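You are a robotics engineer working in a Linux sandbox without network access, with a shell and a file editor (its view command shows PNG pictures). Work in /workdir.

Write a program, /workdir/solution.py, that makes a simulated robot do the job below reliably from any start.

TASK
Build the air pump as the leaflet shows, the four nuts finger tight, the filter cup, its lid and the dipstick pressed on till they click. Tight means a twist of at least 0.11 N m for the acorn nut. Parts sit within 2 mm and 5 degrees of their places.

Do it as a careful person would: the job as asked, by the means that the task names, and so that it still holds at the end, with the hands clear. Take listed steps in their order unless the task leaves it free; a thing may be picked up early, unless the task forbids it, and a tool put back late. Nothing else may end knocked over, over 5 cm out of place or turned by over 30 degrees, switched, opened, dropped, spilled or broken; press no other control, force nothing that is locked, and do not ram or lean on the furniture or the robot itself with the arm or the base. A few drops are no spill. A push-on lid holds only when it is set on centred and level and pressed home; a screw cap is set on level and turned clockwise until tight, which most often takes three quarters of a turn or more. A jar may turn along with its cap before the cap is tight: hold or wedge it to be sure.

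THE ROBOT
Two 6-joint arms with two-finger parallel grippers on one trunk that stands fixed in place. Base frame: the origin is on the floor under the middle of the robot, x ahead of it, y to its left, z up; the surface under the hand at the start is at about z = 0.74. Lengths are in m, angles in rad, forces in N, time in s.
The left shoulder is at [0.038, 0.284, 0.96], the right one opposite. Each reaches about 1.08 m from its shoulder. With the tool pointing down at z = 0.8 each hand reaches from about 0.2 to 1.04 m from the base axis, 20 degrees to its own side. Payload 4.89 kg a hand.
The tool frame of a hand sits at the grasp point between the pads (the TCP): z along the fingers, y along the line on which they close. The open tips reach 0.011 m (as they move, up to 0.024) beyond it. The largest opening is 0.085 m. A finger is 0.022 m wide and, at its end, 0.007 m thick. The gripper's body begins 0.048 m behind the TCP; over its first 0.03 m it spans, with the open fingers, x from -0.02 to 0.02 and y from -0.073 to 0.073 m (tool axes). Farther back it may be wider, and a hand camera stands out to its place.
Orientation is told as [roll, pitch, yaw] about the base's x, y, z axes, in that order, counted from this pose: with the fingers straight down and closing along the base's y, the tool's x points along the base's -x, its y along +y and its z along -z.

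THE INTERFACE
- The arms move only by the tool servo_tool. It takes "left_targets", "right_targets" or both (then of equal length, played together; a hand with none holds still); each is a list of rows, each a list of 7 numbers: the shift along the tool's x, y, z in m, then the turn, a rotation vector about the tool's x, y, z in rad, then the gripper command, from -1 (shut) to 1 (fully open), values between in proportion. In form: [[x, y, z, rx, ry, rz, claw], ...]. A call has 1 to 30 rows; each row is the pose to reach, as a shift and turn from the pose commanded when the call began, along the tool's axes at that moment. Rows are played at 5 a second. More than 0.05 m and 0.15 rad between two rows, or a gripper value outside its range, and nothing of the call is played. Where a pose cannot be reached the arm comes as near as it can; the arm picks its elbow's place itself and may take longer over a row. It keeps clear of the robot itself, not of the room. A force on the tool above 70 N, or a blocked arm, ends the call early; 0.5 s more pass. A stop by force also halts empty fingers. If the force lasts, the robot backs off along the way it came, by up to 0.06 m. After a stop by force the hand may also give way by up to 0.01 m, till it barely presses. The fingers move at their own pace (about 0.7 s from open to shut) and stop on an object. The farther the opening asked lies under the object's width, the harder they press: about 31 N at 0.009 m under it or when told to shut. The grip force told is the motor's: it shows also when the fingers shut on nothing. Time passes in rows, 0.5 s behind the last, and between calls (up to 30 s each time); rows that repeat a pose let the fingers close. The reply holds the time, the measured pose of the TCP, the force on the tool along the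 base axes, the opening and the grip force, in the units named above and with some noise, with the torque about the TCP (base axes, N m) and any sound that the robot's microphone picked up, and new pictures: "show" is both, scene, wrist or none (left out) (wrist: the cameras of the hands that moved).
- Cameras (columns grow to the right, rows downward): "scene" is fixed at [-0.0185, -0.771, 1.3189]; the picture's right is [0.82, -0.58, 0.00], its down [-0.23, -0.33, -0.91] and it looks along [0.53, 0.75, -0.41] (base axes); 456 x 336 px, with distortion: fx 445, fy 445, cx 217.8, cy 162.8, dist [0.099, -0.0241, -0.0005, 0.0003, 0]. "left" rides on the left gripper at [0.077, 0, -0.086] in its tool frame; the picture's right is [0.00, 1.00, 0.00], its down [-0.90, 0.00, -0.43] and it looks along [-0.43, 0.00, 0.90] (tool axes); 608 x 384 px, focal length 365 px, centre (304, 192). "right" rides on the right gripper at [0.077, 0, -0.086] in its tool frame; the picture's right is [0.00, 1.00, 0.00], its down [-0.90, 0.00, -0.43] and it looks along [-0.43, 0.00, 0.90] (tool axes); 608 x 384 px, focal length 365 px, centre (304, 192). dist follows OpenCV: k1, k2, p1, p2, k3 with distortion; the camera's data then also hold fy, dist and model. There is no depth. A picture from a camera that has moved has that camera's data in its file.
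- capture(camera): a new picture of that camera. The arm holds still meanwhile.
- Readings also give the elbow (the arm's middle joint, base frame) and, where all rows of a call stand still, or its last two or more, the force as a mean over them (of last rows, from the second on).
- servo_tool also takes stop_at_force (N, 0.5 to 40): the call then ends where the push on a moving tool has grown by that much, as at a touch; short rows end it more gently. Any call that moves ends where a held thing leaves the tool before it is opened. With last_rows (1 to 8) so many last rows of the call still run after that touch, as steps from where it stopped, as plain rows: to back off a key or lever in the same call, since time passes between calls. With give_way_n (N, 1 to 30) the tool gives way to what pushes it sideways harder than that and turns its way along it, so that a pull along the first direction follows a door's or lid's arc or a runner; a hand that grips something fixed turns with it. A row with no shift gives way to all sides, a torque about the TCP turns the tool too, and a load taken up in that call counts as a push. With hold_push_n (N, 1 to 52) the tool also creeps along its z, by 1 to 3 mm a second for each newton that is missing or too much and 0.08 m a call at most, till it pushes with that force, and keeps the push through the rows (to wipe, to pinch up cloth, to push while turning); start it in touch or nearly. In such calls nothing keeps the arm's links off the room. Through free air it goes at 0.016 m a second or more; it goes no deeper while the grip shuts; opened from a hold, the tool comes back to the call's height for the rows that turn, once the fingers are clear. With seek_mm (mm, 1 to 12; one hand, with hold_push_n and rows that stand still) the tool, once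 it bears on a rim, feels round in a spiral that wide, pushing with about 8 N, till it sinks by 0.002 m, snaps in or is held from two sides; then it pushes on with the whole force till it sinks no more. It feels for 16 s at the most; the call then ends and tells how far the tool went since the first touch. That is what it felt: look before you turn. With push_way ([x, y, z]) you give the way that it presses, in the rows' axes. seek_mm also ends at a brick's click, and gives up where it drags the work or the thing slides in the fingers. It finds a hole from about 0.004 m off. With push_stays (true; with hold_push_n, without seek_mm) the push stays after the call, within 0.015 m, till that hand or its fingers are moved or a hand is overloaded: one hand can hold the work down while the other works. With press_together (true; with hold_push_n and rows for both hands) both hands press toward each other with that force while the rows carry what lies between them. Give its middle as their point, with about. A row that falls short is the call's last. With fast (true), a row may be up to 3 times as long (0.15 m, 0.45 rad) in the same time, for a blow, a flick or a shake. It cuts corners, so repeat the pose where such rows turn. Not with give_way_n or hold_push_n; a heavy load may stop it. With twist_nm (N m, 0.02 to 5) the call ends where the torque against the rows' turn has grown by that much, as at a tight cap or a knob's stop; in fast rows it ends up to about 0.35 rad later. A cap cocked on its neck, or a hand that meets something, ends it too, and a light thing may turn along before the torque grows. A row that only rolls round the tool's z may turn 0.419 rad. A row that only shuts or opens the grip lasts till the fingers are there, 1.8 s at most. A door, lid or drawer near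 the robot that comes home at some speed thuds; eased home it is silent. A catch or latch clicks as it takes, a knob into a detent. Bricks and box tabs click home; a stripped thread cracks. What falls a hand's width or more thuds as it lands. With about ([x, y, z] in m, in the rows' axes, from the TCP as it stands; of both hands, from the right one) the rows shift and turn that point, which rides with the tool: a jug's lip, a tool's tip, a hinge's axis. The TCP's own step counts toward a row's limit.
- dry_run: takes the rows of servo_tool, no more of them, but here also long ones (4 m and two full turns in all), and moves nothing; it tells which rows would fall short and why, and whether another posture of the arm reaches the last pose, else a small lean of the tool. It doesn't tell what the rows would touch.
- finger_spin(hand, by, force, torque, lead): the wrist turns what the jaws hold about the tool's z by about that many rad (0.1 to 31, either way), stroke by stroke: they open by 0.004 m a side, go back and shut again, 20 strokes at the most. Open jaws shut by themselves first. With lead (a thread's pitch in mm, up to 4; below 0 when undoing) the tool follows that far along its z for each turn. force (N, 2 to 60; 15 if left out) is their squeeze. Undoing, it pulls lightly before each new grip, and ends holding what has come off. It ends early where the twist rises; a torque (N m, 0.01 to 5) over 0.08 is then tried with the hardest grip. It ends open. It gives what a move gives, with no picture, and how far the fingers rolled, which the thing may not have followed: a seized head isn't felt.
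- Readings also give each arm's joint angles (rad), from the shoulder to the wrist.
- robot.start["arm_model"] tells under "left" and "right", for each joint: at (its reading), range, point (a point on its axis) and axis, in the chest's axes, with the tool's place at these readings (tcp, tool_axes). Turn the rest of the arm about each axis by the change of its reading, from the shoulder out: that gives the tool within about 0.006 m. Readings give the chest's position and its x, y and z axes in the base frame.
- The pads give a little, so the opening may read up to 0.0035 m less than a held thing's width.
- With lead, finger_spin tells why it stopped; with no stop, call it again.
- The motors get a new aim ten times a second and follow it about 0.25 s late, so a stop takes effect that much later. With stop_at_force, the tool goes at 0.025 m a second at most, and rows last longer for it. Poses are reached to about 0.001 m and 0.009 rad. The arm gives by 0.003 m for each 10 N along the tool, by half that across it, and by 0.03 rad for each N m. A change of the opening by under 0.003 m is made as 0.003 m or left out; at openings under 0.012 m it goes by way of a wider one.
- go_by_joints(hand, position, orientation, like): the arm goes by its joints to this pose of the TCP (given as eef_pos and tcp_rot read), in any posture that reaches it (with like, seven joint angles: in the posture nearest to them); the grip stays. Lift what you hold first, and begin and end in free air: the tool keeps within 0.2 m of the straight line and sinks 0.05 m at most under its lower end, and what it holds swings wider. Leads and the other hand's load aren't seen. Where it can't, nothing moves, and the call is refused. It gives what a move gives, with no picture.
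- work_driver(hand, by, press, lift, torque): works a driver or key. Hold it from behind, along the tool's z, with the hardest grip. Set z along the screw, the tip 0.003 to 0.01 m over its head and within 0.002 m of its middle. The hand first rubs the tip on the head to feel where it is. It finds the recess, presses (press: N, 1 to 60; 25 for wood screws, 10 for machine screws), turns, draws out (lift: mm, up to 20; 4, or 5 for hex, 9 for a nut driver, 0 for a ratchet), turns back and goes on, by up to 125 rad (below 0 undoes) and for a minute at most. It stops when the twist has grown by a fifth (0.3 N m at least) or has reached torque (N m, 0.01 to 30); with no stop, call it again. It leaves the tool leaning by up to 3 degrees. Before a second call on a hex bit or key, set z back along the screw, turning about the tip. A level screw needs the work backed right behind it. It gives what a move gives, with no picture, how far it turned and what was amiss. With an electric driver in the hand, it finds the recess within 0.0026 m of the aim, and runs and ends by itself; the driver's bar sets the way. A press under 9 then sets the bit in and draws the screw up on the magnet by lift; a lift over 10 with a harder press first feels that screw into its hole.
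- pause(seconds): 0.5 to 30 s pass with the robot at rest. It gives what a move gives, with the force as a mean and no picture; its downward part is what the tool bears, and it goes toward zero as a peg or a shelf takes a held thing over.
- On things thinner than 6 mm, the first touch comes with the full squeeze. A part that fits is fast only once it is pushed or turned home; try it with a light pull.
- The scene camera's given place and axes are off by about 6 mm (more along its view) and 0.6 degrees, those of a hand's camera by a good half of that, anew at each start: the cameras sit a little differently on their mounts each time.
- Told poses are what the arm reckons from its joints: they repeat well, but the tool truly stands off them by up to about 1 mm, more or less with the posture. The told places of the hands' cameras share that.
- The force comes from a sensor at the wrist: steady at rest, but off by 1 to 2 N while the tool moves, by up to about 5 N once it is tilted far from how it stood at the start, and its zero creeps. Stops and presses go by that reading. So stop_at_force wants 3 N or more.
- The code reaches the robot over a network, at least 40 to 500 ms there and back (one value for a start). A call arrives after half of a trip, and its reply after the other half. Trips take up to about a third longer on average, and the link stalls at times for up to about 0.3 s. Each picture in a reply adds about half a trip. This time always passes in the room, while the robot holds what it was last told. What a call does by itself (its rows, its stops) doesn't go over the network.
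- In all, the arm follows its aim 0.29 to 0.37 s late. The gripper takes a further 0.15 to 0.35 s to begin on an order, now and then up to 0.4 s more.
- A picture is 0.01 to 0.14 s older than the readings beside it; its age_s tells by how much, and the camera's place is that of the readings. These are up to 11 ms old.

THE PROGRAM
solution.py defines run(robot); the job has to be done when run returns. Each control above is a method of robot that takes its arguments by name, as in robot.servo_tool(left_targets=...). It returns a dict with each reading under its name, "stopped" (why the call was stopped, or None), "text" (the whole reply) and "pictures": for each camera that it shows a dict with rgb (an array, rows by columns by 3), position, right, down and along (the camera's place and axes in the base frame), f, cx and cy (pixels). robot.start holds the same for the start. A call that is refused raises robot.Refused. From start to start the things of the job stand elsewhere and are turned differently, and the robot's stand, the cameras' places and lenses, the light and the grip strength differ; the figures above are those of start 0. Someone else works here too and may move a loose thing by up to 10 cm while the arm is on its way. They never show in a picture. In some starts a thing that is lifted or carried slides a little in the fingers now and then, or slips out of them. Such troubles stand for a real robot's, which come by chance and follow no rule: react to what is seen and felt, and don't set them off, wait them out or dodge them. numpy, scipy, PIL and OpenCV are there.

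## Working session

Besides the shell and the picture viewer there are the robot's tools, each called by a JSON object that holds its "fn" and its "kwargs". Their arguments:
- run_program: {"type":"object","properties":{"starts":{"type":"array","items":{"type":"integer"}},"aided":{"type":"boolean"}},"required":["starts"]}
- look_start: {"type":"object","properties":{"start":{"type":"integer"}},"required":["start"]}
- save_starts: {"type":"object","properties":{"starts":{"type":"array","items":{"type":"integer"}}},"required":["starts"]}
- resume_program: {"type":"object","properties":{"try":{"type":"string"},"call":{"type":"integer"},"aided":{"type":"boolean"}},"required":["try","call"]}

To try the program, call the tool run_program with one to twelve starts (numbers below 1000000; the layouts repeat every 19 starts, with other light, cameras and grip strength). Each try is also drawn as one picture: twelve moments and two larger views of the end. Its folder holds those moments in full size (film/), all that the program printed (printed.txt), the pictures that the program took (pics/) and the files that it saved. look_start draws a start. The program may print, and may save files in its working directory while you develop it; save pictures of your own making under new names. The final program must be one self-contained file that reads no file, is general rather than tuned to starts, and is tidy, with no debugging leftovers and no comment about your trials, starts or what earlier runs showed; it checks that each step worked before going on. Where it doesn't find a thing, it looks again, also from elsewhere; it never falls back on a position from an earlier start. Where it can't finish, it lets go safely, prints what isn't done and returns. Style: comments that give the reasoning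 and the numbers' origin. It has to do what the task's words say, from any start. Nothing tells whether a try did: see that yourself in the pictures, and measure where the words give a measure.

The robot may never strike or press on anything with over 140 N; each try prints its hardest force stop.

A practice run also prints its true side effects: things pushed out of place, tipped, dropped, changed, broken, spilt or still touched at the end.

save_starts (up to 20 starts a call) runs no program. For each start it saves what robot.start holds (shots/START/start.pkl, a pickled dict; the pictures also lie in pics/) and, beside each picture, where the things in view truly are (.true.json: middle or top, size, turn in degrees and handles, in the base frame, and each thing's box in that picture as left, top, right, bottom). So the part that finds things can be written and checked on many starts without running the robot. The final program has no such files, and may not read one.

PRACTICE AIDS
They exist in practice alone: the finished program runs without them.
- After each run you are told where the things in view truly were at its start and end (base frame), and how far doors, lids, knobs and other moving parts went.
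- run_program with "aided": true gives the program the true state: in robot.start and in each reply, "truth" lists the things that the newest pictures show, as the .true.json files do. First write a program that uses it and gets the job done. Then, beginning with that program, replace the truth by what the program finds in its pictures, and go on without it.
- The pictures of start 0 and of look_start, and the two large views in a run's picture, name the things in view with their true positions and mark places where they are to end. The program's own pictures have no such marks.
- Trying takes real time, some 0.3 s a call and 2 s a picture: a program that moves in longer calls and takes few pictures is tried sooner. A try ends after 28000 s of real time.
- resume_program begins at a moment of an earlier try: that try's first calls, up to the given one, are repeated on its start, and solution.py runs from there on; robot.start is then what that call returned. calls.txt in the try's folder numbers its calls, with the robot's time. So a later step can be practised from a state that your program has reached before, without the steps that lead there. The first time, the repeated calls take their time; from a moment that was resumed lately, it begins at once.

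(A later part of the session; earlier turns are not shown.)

```bash
cd /workdir && cat src/c_vision.py
```

```text
# ---------------------------------------------------------------------------------------------
# Seeing. Things are measured by fitting the edges of their shapes to the edges in pictures.
# ---------------------------------------------------------------------------------------------
def ring(diameter, z, x=0.0, y=0.0, corners=24):
    """A level circle, or a regular polygon; in mm like all outlines."""
    angles = np.arange(corners) * 2 * np.pi / corners
    return np.c_[x + diameter / 2 * np.cos(angles), y + diameter / 2 * np.sin(angles), np.full(corners, z)]


def slab(width, length, rounding, z, x=0.0, y=0.0):
    """A level rectangle with rounded corners."""
    points = []
    for quarter, (right, ahead) in enumerate([(1, 1), (-1, 1), (-1, -1), (1, -1)]):
        for angle in (quarter + np.linspace(0, 1, 4)) * np.pi / 2:
            points.append((x + right * (width / 2 - rounding) + rounding * np.cos(angle),
                           y + ahead * (length / 2 - rounding) + rounding * np.sin(angle), z))
    return np.array(points)


def prism(outline, top):
    return np.vstack([outline, np.c_[outline[:, :2], np.full(len(outline), top)]])


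def lathe(*steps, x=0.0, y=0.0):
    """A round body from pairs of diameter and height."""
    return np.vstack([ring(diameter, z, x, y) for diameter, z in steps])


class Shape:
    """Convex bodies, whose outlines show, and rims drawn on them.

    `holes` are rims that have another colour inside; `screens` are bodies that only hide.
    """

    def __init__(self, bodies, rims=(), holes=(), screens=()):
        self.bodies = [np.array(body, float) * MM for body in bodies]
        self.holes = [np.array(hole, float) * MM for hole in holes]
        self.rims = [np.array(rim, float) * MM for rim in rims] + self.holes
        self.planes = [np.unique(ConvexHull(body).equations.round(6), axis=0)
                       for body in self.bodies + [np.array(body, float) * MM for body in screens]]
        self.corners = np.vstack(self.bodies + self.rims)

    def hides(self, eye, points, margin=0.25 * MM):
        """Which points lie behind or in a body that is shrunk by `margin`; all in the shape's frame."""
        hidden = np.zeros(len(points), bool)
        for planes in self.planes:
            start = points @ planes[:, :3].T + planes[:, 3] + margin
            rate = planes[:, :3] @ eye + planes[:, 3] + margin - start
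            crossing = -start / np.where(np.abs(rate) < 1e-9, 1e-9, rate)
            enter = np.where(rate < -1e-9, crossing, 0).max(1, initial=0)
            leave = np.where(rate > -1e-9, crossing, 1).min(1, initial=1)
            hidden |= enter < leave
        return hidden

    def edges(self, view, frame, spacing=2.0):
        """Points on the edges that face the camera, `spacing` pixels apart, and their directions."""
        loops = list(self.rims)
        for body in self.bodies:
            pixels = view.pixels(apply(frame, body)).astype(np.float32)
            loops.append(body[cv2.convexHull(pixels, returnPoints=False)[:, 0]])
        points, directions = [], []
        for loop in loops:
            loop = np.vstack([loop, loop[:1]])
            run = np.r_[0, np.cumsum(np.linalg.norm(np.diff(view.pixels(apply(frame, loop)), axis=0), axis=1))]
            count = int(np.clip(run[-1] / spacing, 6, 300))
            place = np.interp((np.arange(count) + 0.5) / count * run[-1], run, np.arange(len(loop)))
            side = np.minimum(place.astype(int), len(loop) - 2)
            directions.append(loop[side + 1] - loop[side])
            points.append(loop[side] + (place - side)[:, None] * directions[-1])
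        points, directions = np.vstack(points), unit(np.vstack(directions))
        shown = ~self.hides(apply(inverse(frame), view.eye), points)
        return apply(frame, points[shown]), directions[shown] @ frame[:3, :3].T


def sample(image, pixels):
    """The image's values at fractional pixels, an array of any shape that ends in (column, row)."""
    grid = pixels.astype(np.float32).reshape(len(pixels), -1, 2)
    values = cv2.remap(image, grid, None, cv2.INTER_LINEAR, borderMode=cv2.BORDER_CONSTANT)
    return values.reshape(pixels.shape[:-1] + image.shape[2:])


# Ranges of hue (degrees, -60 to 300), saturation and brightness, with the bench top as grey 1.
PAINTS = {
    "green": ((130, 175), (0.2, 1), (0.3, 9)),
    "red": ((-12, 7), (0.4, 1), (0.15, 9)),
    "orange": ((6, 18), (0.58, 1), (0.4, 9)),
    "copper": ((15, 33), (0.48, 1), (0.3, 9)),          # the board's wood has its hue, but is paler
    "wood": ((14, 32), (0.25, 0.52), (0.3, 9)),
    "brass": ((30, 65), (0.36, 1), (0.15, 9)),          # also the yellow of element and dipstick
    "blue": ((195, 240), (0.5, 1), (0.2, 9)),
    "pump blue": ((203, 230), (0.25, 0.7), (0.2, 1.2)),
    "black": ((-60, 300), (0, 0.35), (0, 0.48)),
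    "dark grey": ((-60, 300), (0, 0.25), (0.2, 0.62)),
    "glint": ((-60, 300), (0, 0.5), (1.5, 9)),          # a shiny face that mirrors the lamp
    "metal": ((-60, 300), (0, 0.27), (0.52, 9)),
    "steel": ((-60, 300), (0, 0.3), (0.1, 9)),          # polished, so as dark as what it mirrors
}


class View:
    """A picture with its camera's pose. `rgb` is balanced so that the bench top is a grey of 128."""

    def __init__(self, rgb, camera, focal, centre, free):
        self.rgb, self.camera, self.focal, self.centre, self.free = rgb, camera, focal, centre, free
        self.slope = [cv2.Scharr(rgb, cv2.CV_32F, dx, 1 - dx, scale=1 / 32) for dx in (1, 0)]
        # Most of a picture is plain, so the median slope is the grain; an edge has to stand out of it.
        slopes = np.linalg.norm(self.slope[0][::3, ::3], axis=2)[free[::3, ::3] > 0]
        self.faint = 2.0 + 2 * float(np.median(np.append(slopes, 1)))
        self.masks = {}

    @property
    def eye(self):
        return self.camera[:3, 3]

    def paint(self, name):
        """1 where the picture has this colour, else 0."""
        if name not in self.masks:
            hsv = cv2.cvtColor(self.rgb / 128, cv2.COLOR_RGB2HSV)
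            hsv[..., 0] = (hsv[..., 0] + 60) % 360 - 60
            low, high = np.transpose(PAINTS[name])
            self.masks[name] = ((hsv >= low) & (hsv <= high)).all(2) * self.free
        return self.masks[name]

    def outline(self, shape, frame, corner=(0, 0), size=None):
        """The shape drawn into a window of the picture: 1 in its holes, 2 on the rest of it."""
        drawing = np.zeros(self.free.shape if size is None else size[::-1], np.uint8)
        for value, loops in ((2, shape.bodies), (1, shape.holes)):
            for loop in loops:
                sixteenths = np.clip((self.pixels(apply(frame, loop)) - corner) * 16, -5e4, 5e4).astype(np.int32)
                cv2.fillConvexPoly(drawing, cv2.convexHull(sixteenths), value, shift=4)
        return drawing

    def window(self, shape, frame, paint):
        """The shape's drawing with 8 pixels round it, and the free, painted and glinting pixels there."""
        pixels = np.clip(self.pixels(apply(frame, shape.corners)), -200, 800)
        corner = np.floor(pixels.min(0)).astype(int) - 8
        size = tuple(map(int, np.ceil(pixels.max(0)) + 8 - corner))
        return self.outline(shape, frame, corner, size), *(
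            cv2.warpAffine(mask, np.c_[np.eye(2), -corner], size)
            for mask in (self.free, self.paint(paint), self.paint("glint")))

    def colouring(self, shape, frame, paint):
        """The paint's share inside a shape and in a margin round it."""
        drawing, free, painted, glint = self.window(shape, frame, paint)
        inside = cv2.erode(drawing, np.ones((3, 3))) == 2
        near, wide = (cv2.dilate(drawing, np.ones((width, width))) > 0 for width in (5, 13))
        # Glints may be of any colour, so they count little against the paint.
        counted = (free - 0.8 * glint * (1 - painted))[inside].sum()
        return painted[inside].sum() / max(counted, 1), painted[wide & ~near].sum() / max((wide & ~near).sum(), 1)

    def centred(self, shape, frame, paint):
        """The pose shifted level, so that the shape lies on the middle of its patch of paint."""
        for _ in range(2):
            drawing, free, painted, glint = self.window(shape, frame, paint)
            patch = np.argwhere((painted > 0) & (cv2.dilate(drawing, np.ones((7, 7))) > 0) | (glint * drawing > 0))
            drawn = np.argwhere(drawing * free == 2)
            if len(patch) and len(drawn):
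                pixel = self.pixels(frame[:3, 3]) + (patch.mean(0) - drawn.mean(0))[::-1]
                frame = pose(self.on_level(pixel, frame[2, 3]), frame[:3, :3])
        return frame

    def pixels(self, points):
        local = (np.asarray(points) - self.eye) @ self.camera[:3, :3]
        return self.centre + self.focal * local[..., :2] / np.maximum(local[..., 2:], 0.005)

    def on_level(self, pixels, height):
        """Where the rays through these pixels meet a level plane."""
        flat = (np.asarray(pixels, float) - self.centre) / self.focal
        rays = np.concatenate([flat, np.ones(flat.shape[:-1] + (1,))], -1) @ self.camera[:3, :3].T
        return self.eye + rays * (height - self.eye[2]) / np.minimum(rays[..., 2:], -0.05)

    def match(self, shape, frame, spread):
        """Pairs the shape's edges with the picture's, searching about twice `spread` pixels each way.

        Gives the points; how many pixels each moves across its edge per m; how many pixels off
        the picture's edge lies; and how distinct that edge is, from 0 to 1.
        """
        points, directions = shape.edges(self, frame)
        pixels = self.pixels(points)
        shown = sample(self.free, pixels) > 0.5 if len(points) else np.zeros(0, bool)
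        points, directions, pixels = points[shown], directions[shown], pixels[shown]
        if not len(points):
            return points, points, np.zeros(0), np.zeros(0)
        along = unit(self.pixels(points + 0.1 * MM * directions) - pixels)
        normal = along[:, ::-1] * (1, -1)
        reach = int(2 * spread + 2)
        offsets = np.arange(-reach, reach + 1)
        grid = pixels[:, None] + offsets[:, None] * normal[:, None]
        dx, dy = (sample(slope, grid) for slope in self.slope)
        power = ((dx * normal[:, 0, None, None] + dy * normal[:, 1, None, None]) ** 2).sum(2)
        # An edge that runs another way than the shape's counts for less.
        strength = np.sqrt(power) * power / ((dx ** 2 + dy ** 2).sum(2) + 1e-6)
        before, here, after = strength[:, :-2], strength[:, 1:-1], strength[:, 2:]
        peak = offsets[1:-1] + np.clip(0.5 * (after - before) / np.maximum(2 * here - before - after, 1e-6), -0.5, 0.5)
        distinct = np.where((here >= before) & (here >= after), here ** 2 / (here ** 2 + self.faint ** 2), 0)
        distinct *= sample(self.free, grid)[:, 1:-1]
        best = np.argmax(distinct * here ** 0.3 * np.exp(-0.5 * (peak / spread) ** 2), 1)
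        index = np.arange(len(points)), best
        depth = (points - self.eye) @ self.camera[:3, 2]
        local = np.c_[normal * self.focal, -((pixels - self.centre) * normal).sum(1)] / depth[:, None]
        return points, local @ self.camera[:3, :3].T, peak[index], distinct[index]

    def support(self, shape, frame):
        """The share of the shape's edges that the picture shows within a pixel."""
        _, _, off, distinct = self.match(shape, frame, 1.0)
        return float((distinct * np.exp(-0.5 * off ** 2)).sum() / max(len(off), 1))

    def scan(self, shape, frame):
        """How well the shape's edges agree with the picture's when its origin is put at each pixel.

        The outline is only slid, not drawn anew, so this serves for shifts that are small, or level
        in a view from straight above.
        """
        points, directions = shape.edges(self, frame, 1.5)
        pixels = self.pixels(points)
        along = unit(self.pixels(points + 0.1 * MM * directions) - pixels) @ (1, 1j)
        spots = np.rint(pixels - self.pixels(frame[:3, 3])).astype(int)
        low, high = np.minimum(spots.min(0), 0), np.maximum(spots.max(0), 0)
        stencil = np.zeros((high - low + 1)[::-1], complex)
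        np.add.at(stencil, tuple((spots - low).T[::-1]), -along ** 2 / len(spots))
        return sum(cv2.filter2D(field, -1, part.astype(np.float32), anchor=tuple(map(int, -low)),
                                borderType=cv2.BORDER_CONSTANT)
                   for field, part in zip(self.grain, (stencil.real, stencil.imag)))

    def grain(self):
        """The edges' directions as cosine and sine of twice their angle, so that the sign drops out."""
        dx, dy = self.slope
        scale = self.free / ((dx ** 2 + dy ** 2).sum(2) + 2 * self.faint ** 2)
        return [cv2.GaussianBlur(part * scale, (0, 0), 0.8) for part in ((dx ** 2 - dy ** 2).sum(2), 2 * (dx * dy).sum(2))]

    def slide(self, shape, frame, reach):
        """The pose shifted across the picture, by up to `reach` pixels, to where its edges agree best."""
        scores = self.scan(shape, frame)
        shifts = np.dstack(np.indices(scores.shape)[::-1]) - self.pixels(frame[:3, 3])
        near = np.linalg.norm(shifts, axis=2) <= reach
        if not near.any():
            return frame
        depth = (frame[:3, 3] - self.eye) @ self.camera[:3, 2]
        return shifted(frame, self.camera[:3, :2] @ shifts[near][scores[near].argmax()] * depth / self.focal)


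class HandView(View):
    """A hand camera's picture, with the tool pose and the opening at which it was taken."""

    def __init__(self, picture, position, gap, mount):
        # The camera's axes are told more steadily than the tool's angles, so they give the turn.
        left, _, right = np.linalg.svd(np.c_[picture["right"], picture["down"], picture["along"]])
        self.tool, self.gap = pose(position, left @ right @ CAMERA_MOUNT[:3, :3].T), gap
        rgb = cv2.GaussianBlur(picture["rgb"].astype(np.float32), (0, 0), 0.7)
        logs = np.log(rgb[::4, ::4].reshape(-1, 3) + 4)
        grey = (np.ptp(logs, axis=1) < 0.3) & (logs.mean(1) > np.log(60))
        if grey.any():
            rgb *= 128 / np.exp(np.median(logs[grey], 0))
        free = np.pad(np.ones(np.subtract(rgb.shape[:2], 6), np.float32), 3)
        centre = np.array([picture["cx"], picture["cy"]]) - 0.5          # pixels count from their middles
        super().__init__(rgb, self.tool @ mount, picture["f"], centre, free)

    def mask_fingers(self):
        drawing = self.outline(finger_shape(self.gap, whole=True), self.tool)
        self.free = self.free * (cv2.dilate(drawing, np.ones((5, 5))) == 0)
        self.masks.clear()
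        return self


def finger_shape(gap, whole=False):
    """The two pads in the tool frame; `whole` adds what carries them."""
    def box(x, y, z):
        return np.array(list(itertools.product(x, y, z)), float)

    tip = [(side * (7.6 + 3 * np.cos(angle)), -3.6 + 3 * np.sin(angle))
           for side in (1, -1) for angle in np.linspace(0, np.pi / 2, 4)]
    bodies = [np.array([(x, y, z) for x, z in tip + [(10.6, -37.2), (-10.6, -37.2)] for y in (0.15, 7.25)])]
    if whole:
        bodies += [box((-11, 11), (0, 7.5), (-38, 0)), box((-8, 8), (7, 14), (-45, -7)),
                   np.vstack([box((-14, 14), (3, 22), (-60, -35)), box((-14, 14), (3, 45), (-60, -48))])]
    side_face = box((10.6,), (2.1, 7.25), (-37.2, -3.6))[[0, 1, 3, 2]]
    place = np.array([0, gap / 2, tip_reach(gap)]) / MM
    return Shape(*([(loop + place) * (1, side, 1) for loop in loops for side in (1, -1)]
                   for loops in (bodies, [side_face])))


FAR = 100.0         # from this high there is no perspective to speak of


def overhead(views, low, high, height, pitch):
    """The views pieced together as one from far above, true for what lies at this height."""
    x, y = np.meshgrid(np.arange(low[0], high[0], pitch), np.arange(high[1], low[1], -pitch))
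    points = np.dstack([x, y, np.full(x.shape, height)])
    rgb, source, nearest = np.zeros(points.shape, np.float32), np.zeros(x.shape, np.uint8), np.full(x.shape, 9.0)
    for number, view in enumerate(views, 1):
        pixels = view.pixels(points)
        # Each spot is taken from the view that sees it most nearly from above.
        slant = np.linalg.norm(points - view.eye, axis=2) / (view.eye[2] - height)
        take = (sample(view.free, pixels) > 0.99) & (slant < nearest)
        rgb[take], source[take], nearest[take] = sample(view.rgb, pixels)[take], number, slant[take]
    seams = cv2.morphologyEx(source, cv2.MORPH_GRADIENT, np.ones((3, 3))) > 0
    return View(rgb, pose((low[0], high[1], height + FAR), UPSIDE_DOWN), FAR / pitch, np.zeros(2),
                ((source > 0) & ~seams).astype(np.float32))


def peaks(scores, least, apart, most):
    """The pixels of a score map's highest local maxima."""
    rows, columns = np.nonzero((scores > least) & (scores >= cv2.dilate(scores, np.ones((apart, apart)))))
    found = []
    for index in np.argsort(-scores[rows, columns]):
        pixel = np.array([columns[index], rows[index]])
        if all(np.abs(pixel - other).max() > apart / 2 for other in found):
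            found.append(pixel)
            if len(found) == most:
                break
    return found


def twist_rows(points, slopes, pivot):
    """How the edges move in the picture per shift and per turn about `pivot`."""
    return np.c_[slopes, np.cross(points - pivot, slopes)]


def weigh(off, distinct, spread):
    """Edges that lie far off are likely other edges, and count for little."""
    return distinct / (1 + (off / (0.7 * spread)) ** 2) ** 2


def fit(shape, frame, views, play, spreads=(3, 2, 1.5, 1, 1), axes=UPRIGHT):
    """Moves a pose till the shape's edges lie on the pictures' edges.

    `play` tells by how much it may be off, along and about the three `axes`; 0 holds it.
    """
    freedom, moved = np.kron(np.eye(2), axes) * play, np.zeros(6)
    for spread in spreads:
        normal, pull = np.eye(6), -moved
        for view in views:
            points, slopes, off, distinct = view.match(shape, frame, spread)
            rows = twist_rows(points, slopes, frame[:3, 3]) @ freedom
            weighted = rows.T * weigh(off, distinct, spread)
            normal, pull = normal + weighted @ rows, pull + weighted @ off
        step = np.linalg.solve(normal, pull)
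        moved += step
        step = freedom @ step
        frame = pose(frame[:3, 3] + step[:3], turn(*step[3:]) @ frame[:3, :3])
    return frame


def rough_mount(views):
    """The camera's place on the hand to about 1 mm, from where the open fingers show."""
    # The fingers stay where they are from view to view, while the edges behind them fade in the mean.
    first = views[0]
    view = View(np.mean([each.rgb for each in views], 0), np.eye(4), first.focal, first.centre, first.free)
    fingers, tries = finger_shape(first.gap), []
    for depth in np.arange(-18, 19, 2) * MM:
        tool = view.slide(fingers, view.slide(fingers, pose((0, 0, depth)) @ inverse(CAMERA_MOUNT), 60), 15)
        tries.append(fit(fingers, tool, [view], (0.003, 0.003, 0.003, 0, 0, 0.005), (4, 3, 2, 1.5, 1)))
    return inverse(max(tries, key=lambda tool: view.support(fingers, tool)))


def calibrate(shape, frame, views):
    """Fits an upright thing's pose and the camera's mount together, to the thing and the fingers."""
    play = np.array([0.01, 0.01, 0.01, 0, 0, 0.05, 0.004, 0.004, 0.004, 0.008, 0.008, 0.008])
    moved, fingers, mount = np.zeros(12), finger_shape(views[0].gap), rough_mount(views)
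    for number, spread in enumerate((1.5, 1.5, 2, 1.5, 1, 1, 1)):
        normal, pull = np.eye(12), -moved
        for view in views:
            view.camera = view.tool @ mount
            for seen, at, loose in ((shape, frame, 1), (fingers, view.tool, 0)):
                # At first the outline may lie nearer to wrong edges than to its own, so these are
                # picked where it suits each view alone.
                suited = at
                if number < 2 and loose:
                    suited = fit(seen, view.slide(seen, at, 25), [view], (0.005,) * 3 + (0.01,) * 3)
                points, slopes, off, distinct = view.match(seen, suited, spread)
                drawn = apply(at @ inverse(suited), points)
                camera_rows = -twist_rows(drawn, slopes, view.eye) @ np.kron(np.eye(2), view.camera[:3, :3])
                rows = np.c_[loose * twist_rows(drawn, slopes, frame[:3, 3]), camera_rows] * play
                weighted = rows.T * weigh(off, distinct, spread)
                normal, pull = normal + weighted @ rows, pull + weighted @ (off + ((points - drawn) * slopes).sum(1))
        step = np.linalg.solve(normal, pull)
        moved += step
        step *= play
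        frame = pose(frame[:3, 3] + step[:3], turn(*step[3:6]) @ frame[:3, :3])
        mount = mount @ pose(step[6:9], turn(*step[9:]))
    for view in views:
        view.camera = view.tool @ mount
    return frame, mount
```

```bash
cd /workdir && cat src/d_parts.py src/e_bench.py
```

```text
# ---------------------------------------------------------------------------------------------
# The kit. A part's frame is at the middle of its underside, turned as it sits on the pump. The
# pump's frame is on the bench under the piston, with x toward the flywheel.
# ---------------------------------------------------------------------------------------------
STUDS = [(19.5, 31), (-19.5, -31), (19.5, -31), (-19.5, 31)]        # crosswise, as nuts are tightened
DECK, STUD_TOP, TUBE, TUBE_TOP, POCKET, SPIGOT = 84.5, 195.4, -52.3, 61.2, 11.6, 4.0
PUMP = Shape(
    [prism(slab(114, 140.2, 1, 0, x=-11.1), 6.3), lathe((109.4, 50.6), (109.4, 65.9))[:, ::-1] + (0, 0, 58.1)]
    + [lathe((7.7, DECK), (7.7, STUD_TOP - 1.3), (5.2, STUD_TOP), x=x, y=y) for x, y in STUDS],
    rims=[slab(58.1, 82.3, 7.8, DECK), ring(32, 134.8), ring(11.9, TUBE_TOP, TUBE), ring(21.8, TUBE_TOP, TUBE)]
    + [ring(5.2, STUD_TOP, x, y) for x, y in STUDS]
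    + [ring(6.5, 8.6, x, y) for x in (-56.2, 34.1) for y in (60.4, -60.4)],
    screens=[np.vstack([slab(76, 100, 14, 6), slab(76, 100, 14, 76), slab(64, 88, 10, DECK - 0.5)]),
             lathe((36, 100), (36, 134.5)), lathe((21.8, 0), (21.8, TUBE_TOP), x=TUBE)])


@dataclasses.dataclass(eq=False)
class Kind:
    name: str
    shape: Shape
    paint: str
    turns: int                  # in how many turns about its axis it is the same; 0 for a round one
    width: float                # mm between the pads, which close along its x
    waist: float                # mm: the height at which the pads take it
    depths: tuple               # mm by which the finger tips may reach past the waist, the best first
    rests: tuple = (UPRIGHT,)   # the ways it can lie
    count: int = 1
    levels: tuple = (0, 9)      # mm over the bench at which it may rest, the likeliest first
    crosswise: float = None     # mm between pads that close along its y, where that is another grip
    face: Shape = None          # the flat outline by which it is sought, if not by its colour

    @property
    def height(self):
        return self.shape.corners[:, 2].max()

    @property
    def thin(self):
        return self.height < 3 * MM

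    def same_turns(self):
        """The turns about its axis that leave it as it is."""
        count = self.turns or 24
        return np.array([pose(axes=turn(z=2 * np.pi * step / count)) for step in range(count)])

    def turned(self, frame, rotation):
        """A pose turned about the part's waist."""
        waist = frame[:3, 2] * self.waist * MM
        return pose(frame[:3, 3] + waist - rotation @ waist, rotation @ frame[:3, :3])

    def levelled(self, frame):
        """The nearest pose in which it can rest on a level top."""
        ups = np.array([(frame @ same)[:3, :3] @ rest[2] for rest in self.rests for same in self.same_turns])
        up = ups[ups[:, 2].argmax()]
        return self.turned(frame, turn(*unit(np.cross(up, UP)) * angle_between(up, UP)))

    def resting(self, rest, spot, yaw):
        """Its pose when it rests with its waist over a spot of a level surface."""
        axes = turn(z=yaw) @ rest
        waist = axes[:, 2] * self.waist * MM * (1, 1, 0)
        return pose(spot - waist - (self.shape.corners @ axes[2]).min() * UP, axes)

    def boxes(self):
        """Its bodies as ranges in mm with a rounding."""
        for body in self.shape.bodies:
            low, high = body.min(0) / MM, body.max(0) / MM
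            radius = np.linalg.norm(body[:, :2] / MM - (low + high)[:2] / 2, axis=1).max()
            yield *zip(low, high), (high - low)[:2].min() / 2 if radius < 0.51 * (high - low)[:2].max() else 0


def flat(*loops):
    return Shape([], loops)


PLATE_FACE = flat(slab(58, 82, 8, 0), *(ring(9.2, 0, x, y) for x, y in STUDS))


def plate(name, paint, thickness, openings, depths, waist=None, extras=(), **more):
    """A part with the stack's outline and the four holes for the studs."""
    top = slab(58, 82, 8, thickness)
    holes = [ring(9.2, thickness, x, y) for x, y in STUDS] + [ring(size, thickness, 0, y) for size, y in openings]
    shape = Shape([prism(slab(58, 82, 8, 0), thickness), *extras], [top] if thickness > 5 else [], holes)
    return Kind(name, shape, paint, 1 if extras else 2, 58, thickness / 2 if waist is None else waist, depths,
                crosswise=None if extras else 82, face=PLATE_FACE, **more)


def valve(name, paint):
    return Kind(name, Shape([lathe((16.7, 0), (16.7, 13.5)), lathe((5, 13.5), (5, 15.7))], [ring(16.7, 13.5)]),
                paint, 0, 16.7, 9.5, (3.5, 2), (UPRIGHT, ON_SIDE))


def nut_shape():
    foot, shoulder = ring(16.2, 0, corners=6), ring(16.2, 12.5, corners=6)
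    dome = lathe((13, 12.5), *[(13 * np.cos(angle), 13.5 + 6.5 * np.sin(angle)) for angle in np.linspace(0, 1.4, 5)])
    flats = [[foot[side - 1], foot[side], shoulder[side], shoulder[side - 1]] for side in (0, 2, 4)]
    return Shape([np.vstack([foot, shoulder]), dome], flats)


NIPPLE = [lathe(*steps)[:, [0, 2, 1]] * (1, -1, 1) + (0, 0, 11.5)
          for steps in ([(14, 41), (14, 46)], [(7.5, 46), (7.5, 57.6)])]
RACKED = (21, 9, 0)         # on the board's rails, on the board, on the bench
BASE_GASKET = plate("base gasket", "green", 1.5, [(40.2, 0)], (5, 3, 0.4), levels=RACKED)
CYLINDER = plate("finned cylinder", "red", 60, [(44.6, 0)], (12, 4), waist=50)
COPPER_GASKET = plate("copper gasket", "copper", 2, [(41.2, 0)], (5, 3, 0.4), levels=RACKED)
VALVE_PLATE = plate("valve plate", "metal", 8, [(18.2, POCKET), (18.2, -POCKET)], (6, 3), levels=RACKED)
INTAKE_VALVE, OUTLET_VALVE = valve("intake valve", "blue"), valve("outlet valve", "brass")
HEAD_GASKET = plate("head gasket", "dark grey", 1.5, [(19.5, POCKET), (19.5, -POCKET)], (5, 3, 0.4), levels=RACKED)
HEAD = plate("cylinder head", "metal", 26, [], (9, 5, 2), waist=18,
             extras=[lathe((12.2, 26), (12.2, 33.2), y=SPIGOT), *NIPPLE])
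WASHER = Kind("washer", Shape([lathe((16.6, 0), (16.6, 1.6))], holes=[ring(9, 1.6)]), "steel", 0, 16.8, 0.8,
              (2.5, 0.4), count=4, levels=(19, 9, 0), face=flat(ring(16.6, 0), ring(9, 0)))
NUT = Kind("acorn nut", nut_shape(), "brass", 6, 16.2, 9.5, (6.5, 4, 2.5, 1.5), (ON_SIDE, UPRIGHT), count=4, crosswise=14)
CUP = Kind("filter cup", Shape([lathe((43, 0), (43, 10)), lathe((38.6, 10), (38.6, 18.5))], [ring(32.5, 18.5)]),
           "black", 0, 43, 6, (3, 1.5))
ELEMENT = Kind("filter element", Shape([lathe((30, 0), (30, 23))], [ring(30, 23)], [ring(13.5, 23)]),
               "brass", 0, 30, 17, (4, 2), (UPRIGHT, ON_SIDE))
LID = Kind("filter lid", Shape([lathe((44.8, 0), (44.8, 27.5), (42, 29))], [ring(42, 29)]), "orange", 0, 44.8, 18, (7, 3))
DIPSTICK = Kind("dipstick", Shape([lathe((3.8, 0), (3.8, 38.5)), lathe((11.5, 38.5), (11.5, 46)),
                                   lathe((20, 46), (20, 63))]), "brass", 0, 20, 55, (6, 3), (ON_SIDE,))
KINDS = [BASE_GASKET, CYLINDER, COPPER_GASKET, VALVE_PLATE, INTAKE_VALVE, OUTLET_VALVE, HEAD_GASKET, HEAD,
         WASHER, NUT, CUP, ELEMENT, LID, DIPSTICK]


@dataclasses.dataclass(eq=False)
class Part:
    kind: Kind
    frame: np.ndarray
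    score: float = 0.0

    @property
    def waist(self):
        return apply(self.frame, (0, 0, self.kind.waist * MM))

    @property
    def lying(self):
        return self.frame[2, 2] < 0.5

    def solids(self):
        return [block(self.frame, *box) for box in self.kind.boxes()]
# ---------------------------------------------------------------------------------------------
# The bench: what stands on it, and how it is found in pictures
# ---------------------------------------------------------------------------------------------
SURE = 0.45         # true parts score 0.6 to 0.95, the best false matches about 0.3


class Agreement:
    """How well a flat outline agrees with an overhead view at each spot, turned its best way."""

    def __init__(self, mosaic, face, yaws):
        self.mosaic = mosaic
        maps = np.array([mosaic.scan(face, pose(mosaic.eye - FAR * UP, turn(z=yaw))) for yaw in yaws])
        self.scores, self.yaws = maps.max(0), np.array(yaws)[maps.argmax(0)]

    def best(self, most, weight):
        return [pose(self.mosaic.on_level((column, row), self.mosaic.eye[2] - FAR), turn(z=self.yaws[row, column]))
                for column, row in peaks(self.scores * weight, 0.12, 9, most)]


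class Bench:
    def __init__(self, pump):
        self.pump = pump
        self.height = pump[2, 3]
        self.loose, self.built = [], []
        self.fixed = [block(pump, (-600, 900), (-1500, 1500), (-50, 0)),           # the bench top
                      block(pump, (-68, 46), (-70, 70), (0, 6.5)),                 # base plate
                      block(pump, (-37, 37), (-50, 50), (0, DECK), 12),            # crankcase
                      block(pump, (-12, 12), (-56, 56), (25, 60)),                 # its plugs
                      block(pump, (30, 52), (-12, 12), (46, 70)),                  # hub
                      block(pump @ pose((0, 0, 58.1 * MM), turn(y=np.pi / 2)), (-55, 55), (-55, 55), (50, 66), 55),
                      post(pump, TUBE, 0, 11, (0, TUBE_TOP)), post(pump, 0, 0, 18, (DECK, 135)),
                      *(post(pump, x, y, 4, (DECK, STUD_TOP)) for x, y in STUDS)]
        # Until they are measured, all that may stand beside and behind the pump is kept clear of.
        self.fittings = [block(pump, (-260, 90), (-700, 520), (0, 70)), block(pump, (90, 500), (-1200, 520), (0, 280))]

    def solids(self, without=(), loose=True, slack=0.0):
        parts = self.built + (self.loose if loose else [])
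        return Solids(self.fixed + self.fittings + solids_of(part for part in parts if part not in without), slack)

    def spot(self, x, y, z=0.0):
        return apply(self.pump, np.array([x, y, z]) * MM)

    def local(self, point):
        return apply(inverse(self.pump), point) / MM

    def overhead(self, views, level, pitch):
        """A view from above of all that the arms can reach of the bench, true for a level in mm."""
        return overhead(views, self.spot(-260, -580), self.spot(260, 560), self.height + level * MM, pitch * MM)

    def measure_fittings(self, views):
        """Finds the plates' board, the washers' strip and the feet of the two leaflet stands."""
        mosaic = self.overhead(views, 9, 2)
        yaws = bearing(self.pump[:, 0]) + np.arange(-12, 13, 2) * DEG
        fittings, frames = [], []
        for width, length in ((170, 220), (48, 250)):
            wood = cv2.blur(mosaic.paint("wood"), (width // 2, length // 2))
            face = flat(slab(width, length, 1, 0))
            for board in frames:        # it would hold the strip's outline too
                wood[mosaic.outline(Shape([prism(slab(190, 240, 1, 0), 1)]), board) > 0] = 0
            found = Agreement(mosaic, face, yaws).best(1, (wood / max(wood.max(), 0.3)) ** 6)
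            if not found:
                return False
            frame = shifted(fit(face, found[0], [mosaic], (0.005, 0.005, 0, 0, 0, 0.02)), -9 * MM * UP)
            fittings.append(block(frame, (-width / 2, width / 2), (-length / 2, length / 2), (0, 9)))
            frames.append(frame)
        # The board carries two rails for each plate, the strip four pegs for the washers and a tube.
        board, strip = frames
        fittings += [block(board, (x - 15, x + 15), (y - 3.5, y + 3.5), (0, 21))
                     for x in (47.5, -47.5) for y in (84.5, 30.5, -30.5, -84.5)]
        fittings += [post(strip, 0, y, 6, (0, 19)) for y in (100, 50, 0, -50)] + [post(strip, 0, -100, 10.5, (0, 66))]
        mosaic = self.overhead(views, 0, 2)
        # The pump's leaflet leans back by 28 degrees.
        foot = self.stand_foot(mosaic, 235)
        fittings.append(block(foot @ pose(axes=turn(y=28 * DEG)), (-2, 200), (-220, 220), (-30, 305)))
        # The one beside it shows its back: a thin foot, two ribs, and the sheet leaning over them.
        foot = self.stand_foot(mosaic, -220)
        fittings += [block(foot, (-2, 200), (-215, 215), (0, 4)),
                     block(foot @ pose((0.038, 0, 0.27), turn(y=-30 * DEG)), (-8, 12), (-220, 220), (-320, 6))]
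        fittings += [block(foot @ pose(axes=turn(y=15 * DEG)), (7, 100), (y - 8, y + 8), (0, 230)) for y in (125, -125)]
        # Farther to the right stands another kit.
        self.fittings = fittings + [block(self.pump, (-230, 500), (-1200, -600), (0, 120)),
                                    block(self.pump, (90, 500), (-1200, -560), (0, 280))]
        return True

    def stand_foot(self, mosaic, y):
        """The clearest straight edge, 420 mm long, behind the row of fittings; as a pose at its middle."""
        along = np.arange(-245, 246, 5)[:, None] * MM
        yaws = bearing(self.pump[:, 0]) + np.arange(-14, 14.1, 0.4)[:, None] * DEG
        lines = np.array([along * heading(yaw + np.pi / 2) for yaw in yaws[:, 0]])
        feet = []
        for x in range(84, 230):
            points = self.spot(x, y) + lines
            cosine, sine = (sample(field, mosaic.pixels(points)) for field in mosaic.grain)
            scores = cv2.blur(cosine * np.cos(2 * yaws) - sine * np.sin(2 * yaws), (85, 1))[:, 42:-42]
            line_number, middle = np.unravel_index(scores.argmax(), scores.shape)
            feet.append((scores.max(), pose(points[line_number, 42 + middle], turn(z=yaws[line_number, 0]))))
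        # A printed frame runs just behind the edge, so the nearest of the clear lines counts. If
        # there is none, the stand is taken to be as near as it could stand.
        clear = 0.9 * max(0.55, *(score for score, _ in feet))
        return next((foot for score, foot in feet if score > clear), pose(self.spot(84, y), self.pump[:3, :3]))

    def good_views(self, kind, frame, views, solids):
        """The three nearest views that show most of a part."""
        low, high = kind.shape.corners.min(0), kind.shape.corners.max(0)
        probes = apply(frame, (low + high) / 2 + 0.35 * (high - low) * [(0, 0, 1), (1, 1, 1), (1, -1, 1), (-1, 1, 1), (-1, -1, 1)])
        chosen = []
        for view in sorted(views, key=lambda view: np.linalg.norm(view.eye - probes[0])):
            shown = sample(view.free, view.pixels(probes)) > 0.5
            if shown.sum() >= 4 and (shown & ~solids.hide(view.eye, probes)).sum() >= 4 and len(chosen) < 3:
                chosen.append(view)
        return chosen

    def recognise(self, views, kinds, known=()):
        """The parts of these kinds that the views show, apart from the known ones."""
        solids, maps = self.solids(loose=False), {}
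        found = list(known)
        for attempt in range(3):
            wanted = [kind for kind in kinds if attempt < len(kind.levels)
                      and sum(part.kind is kind for part in found + self.built) < kind.count]
            guesses, supports = [], Solids(self.fixed + self.fittings + solids_of(found + self.built))
            for kind in wanted:
                level = kind.levels[attempt]
                starts = (self.by_face(kind, views, level, maps) if kind.face else
                          self.by_colour(kind, views, level, solids))
                for frames in starts:
                    x, y, _ = self.local(frames[0][:3, 3])
                    if not (-260 < x < 230 and abs(y) < 580) or any(clash(Part(kind, frames[0]), part) for part in found):
                        continue
                    seen = self.good_views(kind, frames[0], views, solids)
                    if seen:
                        first = max((fitted(kind, frame, seen[:1], 0.1 * (frame is not frames[0] and kind.face is not None))
                                     for frame in frames), key=score_of)
                        if first.score > 0.3:
                            guesses.append(locate(kind, first.frame, seen, supports))
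            for part in sorted(guesses, key=score_of, reverse=True):
                if (part.score > SURE and not any(clash(part, other) for other in found + self.built)
                        and sum(other.kind is part.kind for other in found + self.built) < part.kind.count):
                    found.append(part)
        return found[len(known):]

    def by_face(self, kind, views, level, maps):
        """Lists of likely poses, one for each spot where the kind's flat outline seems to be."""
        pitch = 2 if kind.width > 30 else 1
        top = 6 * round((level + kind.shape.bodies[0][:, 2].max() / MM) / 6)
        if (kind.face, top) not in maps:
            yaws = np.arange(0, np.pi, 6 * DEG) if kind.turns else [0.0]
            maps[kind.face, top] = Agreement(self.overhead(views, top, pitch), kind.face, yaws)
        agreement = maps[kind.face, top]
        coloured = cv2.blur(agreement.mosaic.paint(kind.paint), (int(kind.width / pitch),) * 2)
        for frame in agreement.best(3 + kind.count, np.minimum(1, 2.5 * coloured)):
            frame[2, 3] = self.height + level * MM
            # The head may point either way, and a plate that slid off its rails lies aslant.
            others = ([turn(z=np.pi)] if kind.turns == 1 else
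                      [turn(*0.33 * heading(side)) for side in np.arange(4) * np.pi / 2] if kind.levels is RACKED else [])
            yield [frame] + [frame @ pose(axes=axes) for axes in others]

    def by_colour(self, kind, views, level, solids):
        """Lists of likely poses, one for each patch of the kind's colour that is thick enough."""
        patches, level = [], self.height + level * MM
        for view in sorted(views, key=lambda view: view.eye[2]):
            size = kind.width * MM * view.focal / (view.eye[2] - level)
            for pixel in peaks(cv2.GaussianBlur(view.paint(kind.paint), (0, 0), size / 3), 0.4, int(size), 12):
                spot = view.on_level(pixel, level + 10 * MM)
                patches.append((np.linalg.norm(spot - view.eye), spot - 10 * MM * UP, view))
        taken = []
        for _, spot, view in sorted(patches, key=lambda patch: patch[0]):
            if any(np.linalg.norm(spot - other) < 8 * MM for other in taken):
                continue
            taken.append(spot)
            if solids.distances(spot[None] + 12 * MM * UP).min() < 0 or solids.hide(view.eye, spot + 12 * MM * UP)[0]:
                continue
            frames = [kind.resting(rest, spot, yaw) for rest in kind.rests for yaw in
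                      (np.arange(0, 360, 20) if rest is ON_SIDE else (0, 30) if kind.turns else (0,)) * np.array(DEG)]
            frames = [view.centred(kind.shape, frame, kind.paint) for frame in frames]
            colourings = [view.colouring(kind.shape, frame, kind.paint) for frame in frames]
            merits = np.array([inside - around for inside, around in colourings])
            best = [frames[index] for index in np.argsort(-merits)[:5] if merits[index] > max(0.3, merits.max() - 0.15)]
            if best:
                yield best


def judge(kind, frame, views):
    """From 0 to 1: how well the views bear out a part's edges and colour."""
    scores = []
    for view in views:
        inside, around = view.colouring(kind.shape, frame, kind.paint)
        # A small part would also fit inside a larger one of its colour, but not with a clear margin.
        scores.append(view.support(kind.shape, frame) * min(1, inside / 0.75) * (1 if kind.face else 1 - around))
    return float(np.mean(scores))


def fitted(kind, frame, views, slant=0.0, rising=True):
    """A part fitted to the views from a pose near the true one; its tilt may be off by `slant`."""
    rise = rising * (0.004 if kind.face or len(views) > 1 else 0.0005)
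    spin = 0.3 if kind.turns or abs(frame[2, 2]) < 0.999 or slant else 0
    frame = fit(kind.shape, frame, views, (0.01, 0.01, rise, slant, slant, spin), (4, 3, 2, 1, 1))
    return Part(kind, frame, judge(kind, frame, views))


def locate(kind, frame, views, supports):
    """A loose part as it rests: level if that fits, else aslant, as on the edge of something."""
    def grounded(part, slant):
        # Heights are seen only to about 3 mm, so the lowest corner is set on the top that it is nearest to.
        lowest = apply(part.frame, kind.shape.corners)[:, 2].min()
        rises = supports.tops(part.waist, 0.75 * kind.width * MM) - lowest
        rise = rises[np.abs(rises).argmin()]
        return fitted(kind, shifted(part.frame, rise * UP), views, slant, False) if abs(rise) < 6 * MM else part

    level = grounded(fitted(kind, kind.levelled(frame), views), 0)
    if level.score > 0.75:
        return level
    starts = [frame] + [kind.turned(level.frame, turn(*0.3 * heading(side))) for side in np.arange(4) * np.pi / 2]
    aslant = grounded(max((fitted(kind, start, views, 0.2) for start in starts), key=score_of), 0.02)
    # With its tilt free, an outline always fits a little better.
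    return aslant if aslant.score > level.score + 0.1 else level


def in_fingers(kind, frame, view):
    """A held part's pose, from a guess. Between the pads it can only shift and turn in their plane."""
    axes = view.tool[:3, :3]
    firm = fit(kind.shape, frame, [view], (0.0005, 0.0002, 0.0002, 0.003, 0.02, 0.003), (3, 2, 1.5, 1, 1), axes)
    # One view hardly tells a shift across the fingers from one along them. What slides is drawn
    # down by its weight, so that is tried, and believed only if it fits clearly better.
    slid = [fit(kind.shape, shifted(frame, -drop * UP), [view], (0.0003, 0.0002, 0.003, 0.003, 0.2, 0.003),
                (5, 3, 2, 1.5, 1, 1), axes) for drop in np.arange(0, 10, 2) * MM]
    return max([firm, *slid], key=lambda found: view.support(kind.shape, found) + 0.06 * (found is firm))


def solids_of(parts):
    return [solid for part in parts for solid in part.solids()]


def score_of(part):
    return part.score


def clash(part, other):
    """Whether two findings are of one thing, as they lie in each other."""
    margin = (4 if part.kind is other.kind else 0.3) * MM       # a thin part may lie on one of another kind
    return any(Solids(a.solids()).distances(b.waist[None]).min() < margin for a, b in ((part, other), (other, part)))
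```

```bash
cd /workdir && cat src/f_grasps.py
```

```text
# ---------------------------------------------------------------------------------------------
# Choosing how to take a part and how to set it down
# ---------------------------------------------------------------------------------------------
FROM_ABOVE = np.array([[0, 1, 0], [1, 0, 0], [0, 0, -1.0]])     # the tool in a part's frame, closing along its x
STEEPEST = 64 * DEG     # a hand that leans more has its wrist on the bench


@dataclasses.dataclass
class Hold:
    """A way to hold a part: the tool's pose in the part's frame, and the opening on it."""
    tool: np.ndarray
    width: float
    cost: float
    rough: bool = False     # the part will turn in the closing fingers, so its pose there is not known


@dataclasses.dataclass
class Transfer:
    arm: Arm
    hold: Hold
    opening: float          # before the grip
    goal: np.ndarray        # the part's pose when it is let go
    cost: float


@dataclasses.dataclass
class Seat:
    """Where a part is to end. It meets what guides it `entry` mm above that."""
    kind: Kind
    frame: np.ndarray
    entry: float
    span: float                              # mm between finger tips that press on its top
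    clicks: bool = False
    leans: tuple = (0, 9, -9, 18, -18)       # degrees between the hand and the part's axis

    def raised(self, height):
        return shifted(self.frame, height * MM * UP)


def hold_at(waist, axes, width, across, depth, cost, rough=False):
    """The hold that has the waist `depth` mm from the finger tips and `across` mm off the pads' middle."""
    place = waist - axes @ (across * MM, 0, tip_reach(width * MM) - depth * MM)
    return Hold(pose(place, axes), width * MM, cost, rough)


def holds_of(kind, leans):
    """The holds of a kind with the hand at these angles (degrees) to its axis, the surest first."""
    grips = [(0, kind.width)] + ([(90, kind.crosswise)] if kind.crosswise else [])
    if kind.turns == 1:
        grips.append((180, kind.width))
    offsets = (0, 12, -12, 24, -24) if kind.width > 50 else (0, 2.5, -2.5, 5, -5)
    holds = [hold_at(kind.waist * MM * UP, turn(z=spin * DEG) @ turn(x=lean * DEG) @ FROM_ABOVE, width, across, depth,
                     0.5 * rank + 1.5 * abs(across) / max(offsets) + 3 * (width > 80))
             for spin, width in grips for lean in leans for across in offsets for rank, depth in enumerate(kind.depths)]
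    return sorted(holds, key=lambda hold: hold.cost)


def rough_holds(part):
    """Holds that are not square to a part, for one that lies too close to something for a true hold."""
    corners = part.kind.shape.corners @ part.frame[:3, :3].T
    middle = (part.kind.height / 2 if part.kind.height < 0.03 else part.kind.waist * MM) * UP
    holds = []
    for side, lean, cant, depth in itertools.product(np.arange(0, 360, 15) * DEG, np.arange(-45, 46, 15) * DEG,
                                                     (0, 12, -12), (4, 2)):
        axes = tool_axes(side, lean) @ turn(x=cant * DEG)
        width = np.ptp(corners @ axes[:, 1]) / MM
        if width < min(80, 1.6 * part.kind.width):
            # A leaning hand takes the part with the lower half of its pads, to keep their corners off the bench.
            holds.append(hold_at(middle, part.frame[:3, :3].T @ axes, width, -7 * axes[2, 0], depth,
                                 4 + width / 20 + abs(lean) + abs(cant) / 8 - depth / 8, rough=True))
    return sorted(holds, key=lambda hold: hold.cost)


def depth_of(kind, hold):
    """How far the tool has to draw back till its finger tips are clear of the part."""
    return tip_reach(hold.width) - apply(inverse(hold.tool), kind.shape.corners)[:, 2].min()


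def cheapest(arm, tools, openings, solids, bound=np.inf):
    """The cost and number of the tool pose with least against it: an awkward arm, a leaning hand, little room.

    The cost is inf if none can be had at all the openings for less than `bound`.
    """
    tools = np.array(tools)
    leans = np.arccos(np.minimum(1, -tools[:, 2, 2].clip(-1)))
    # The two fingers have to reach down about equally far.
    costs = np.array([2 * lean ** 2 + 0.6 * arm.strain(tool) if lean < STEEPEST and abs(tool[2, 1]) < 0.25 else np.inf
                      for tool, lean in zip(tools, leans)])
    hands = [gripper_balls(round(opening, 4)) for opening in openings]
    groups = ([(fingers, 3 * MM, 0.25) for fingers, _, _ in hands] + [(links, 12 * MM, 0.5) for _, links, _ in hands]
              + [(hands[0][2], 12 * MM, 1.0)])
    for balls, ample, weight in groups:
        alive = np.flatnonzero(costs < bound)
        if len(alive):
            room = solids.clearance(moved_balls(tools[alive], balls))
            costs[alive] += np.where(room < 0, np.inf, weight * np.maximum(0, 1 - room / ample))
    for number in np.argsort(costs):
        # The arm also has to be able to come and go.
        tool = tools[number]
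        if costs[number] < bound and all(
                arm.clearance(near, [], solids) > 0.005 and solids.clearance(moved_balls(near, hands[0][2])) > 0
                for near in (tool, backed(tool, 0.02), backed(tool, 0.04), shifted(tool, 0.025 * UP))):
            if arm.escape(backed(tool, 0.04), tool[2, 3] + 0.24, hands[0][2:], solids):
                return costs[number], number
    return np.inf, None


def best_pick(arm, part, hold, solids, bound):
    """The cheapest of a hold's equal turns on a part as it lies: the cost, the turned hold, the opening."""
    best = np.inf, hold, OPEN
    turned = hold.tool[None] if hold.rough else part.kind.same_turns @ hold.tool
    for margin, extra in ((6 * MM, 0), (3 * MM, 0.8)):      # between each pad and the part, before they close
        opening = min(OPEN, hold.width + 2 * margin)
        cost, number = cheapest(arm, part.frame @ turned, (opening, hold.width), solids, min(bound, best[0]) - extra)
        if number is not None:
            best = cost + extra, dataclasses.replace(hold, tool=turned[number]), opening
    return best


def best_place(arm, hold, goals, solids, bound=np.inf):
    """The cheapest of some poses to let a held part go at, and its cost."""
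    cost, number = cheapest(arm, goals @ hold.tool, (min(OPEN, hold.width + 7 * MM), hold.width), solids, bound)
    return cost, None if number is None else goals[number]


def release_pose(arm, hold, seat, solids):
    """The cost of bringing a part to its seat with a hold, and the lowest pose down to which the hand can go along."""
    for height in (*range(8), *range(8, 80, 4)):
        if height < max(1, seat.entry - 6):
            cost, goal = best_place(arm, hold, seat.raised(height) @ seat.kind.same_turns, solids)
            if goal is not None:
                return cost + min(1.0, height / 8), goal
    return np.inf, None


class Planner:
    """The ways to bring one part nearer to its seat. Each gives a Transfer, or None if it cannot be done."""

    def __init__(self, bench, arms, part, seat):
        self.bench, self.arms, self.seat, self.kind = bench, arms, seat, part.kind
        self.origin, self.solids = part.waist, bench.solids([part])

    def transfer(self, part, holds, place):
        """A cheap way to take the part with one of the holds; `place` gives the cost and pose of letting it go.

        The first arm is preferred. The surest holds come first, so the search ends after a few finds.
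        """
        best, finds = Transfer(None, None, OPEN, None, np.inf), 0
        for hold, (rank, arm) in itertools.product(holds, enumerate(self.arms)):
            if hold.cost >= best.cost - 0.3 or finds == 12:
                break
            cost = hold.cost + 0.6 * rank
            pick_cost, turned, opening = best_pick(arm, part, hold, self.solids, best.cost - cost)
            if pick_cost < np.inf:
                place_cost, goal = place(arm, turned)
                finds += goal is not None
                if cost + pick_cost + place_cost < best.cost:
                    best = Transfer(arm, turned, opening, goal, cost + pick_cost + place_cost)
        return best if finds else None

    def spots(self):
        """Roomy spots on the bench, from which an arm can take the part on to its seat; the nearest first."""
        def reaches(arm, point):
            return any(arm.joints(pose(point + 0.03 * UP, tool_axes(side))) is not None for side in (0, np.pi))

        seat = self.seat.frame[:3, 3]
        arms = [arm for arm in self.arms if reaches(arm, seat)]
        spots = np.array([self.bench.spot(x, y) for x in range(-185, 101, 15) for y in range(-540, 451, 15)])
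        room = self.solids.distances(spots + 5 * MM * UP)[1:].min(0) - self.kind.width * MM / 2
        costs = (np.linalg.norm(spots - self.origin, axis=1) + np.linalg.norm(spots - seat, axis=1)
                 + 12 * np.maximum(0, 0.06 - room))
        chosen = []
        for index in np.argsort(costs):
            spot = spots[index]
            if (room[index] > 0.025 and len(chosen) < 12 and all(math.dist(spot, other) > 0.05 for other in chosen)
                    and any(reaches(arm, spot * 1.03) for arm in arms)):
                chosen.append(spot)
        return chosen

    def set_down(self, arm, hold, choices):
        """The cost and pose of the best place on the bench; `choices` are stacks of poses, the likeliest first."""
        # A finger's corner may reach the bench first; the part then drops these last millimetres.
        hand = moved_balls(choices[0][0] @ hold.tool, np.vstack(gripper_balls(hold.width)))
        drop = max(0.6 * MM, self.bench.height + 0.2 * MM - (hand[:, 2] - hand[:, 3]).min())
        best = np.inf, None
        for number, goals in enumerate(choices if drop < 3.5 * MM else ()):
            extra = 0.1 * number + drop / (3 * MM)
            cost, goal = best_place(arm, hold, pose(drop * UP) @ goals, self.solids, best[0] - extra)
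            if goal is not None:
                best = cost + extra, shifted(goal, -drop * UP)
        return best

    def to_seat(self, part):
        holds = holds_of(self.kind, self.seat.leans)
        if self.kind is NUT:        # to be turned, it is held by two flats on the tool's axis
            holds = [hold for hold in holds if hold.width < 15 * MM and np.hypot(*hold.tool[:2, 3]) < 0.1 * MM]
        return self.transfer(part, holds, lambda arm, hold: release_pose(arm, hold, self.seat, self.solids))

    def to_stand(self, part):
        """Stands the part upright where it is easily taken again."""
        if self.kind is DIPSTICK or not self.spots:
            return None
        # A lying part is taken with the hand leaning one way and let go with it leaning the other way.
        leans = (54, -54, 45, -45, 36, -36) if part.lying else (0, 9, -9, 18, -18, 27, -27, 36, -36)
        choices = [np.array([self.kind.resting(UPRIGHT, spot, yaw) for yaw in np.arange(0, 360, 20) * DEG])
                   for spot in self.spots]
        return self.transfer(part, holds_of(self.kind, leans), lambda arm, hold: self.set_down(arm, hold, choices))

    def to_open_spot(self, part):
        """Moves a part, as it rests, to where the hand has room to take it on, or just out of another one's way."""
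        holds = holds_of(self.kind, range(-126, 127, 9)) + rough_holds(part)
        holds = list(itertools.islice((hold for hold in holds if any(
            best_pick(arm, part, hold, self.solids, np.inf)[0] < np.inf for arm in self.arms)), 60))
        # To take a lying part on, the hand leans toward its top; the easiest such postures are tried first.
        options = [(min(arm.strain(pose(spot, tool_axes(way + side * np.pi, (0.5 - side) * 80 * DEG)))
                        for arm in self.arms for side in (0, 1)) + 0.15 * number, way, spot)
                   for number, spot in enumerate(self.spots if holds else ()) for way in np.arange(0, 360, 45) * DEG]
        for _, way, spot in sorted(options, key=lambda option: option[0])[:40]:
            goal = self.kind.resting(part.frame[:3, :3], spot, way - bearing(part.frame[:3, 2]))
            transfer = self.transfer(part, holds, lambda arm, hold: self.set_down(arm, hold, [goal[None]]))
            if transfer and (self.kind is not self.seat.kind or self.to_seat(Part(self.kind, goal))
                             or self.to_stand(Part(self.kind, goal))):
                return transfer
        return None
```

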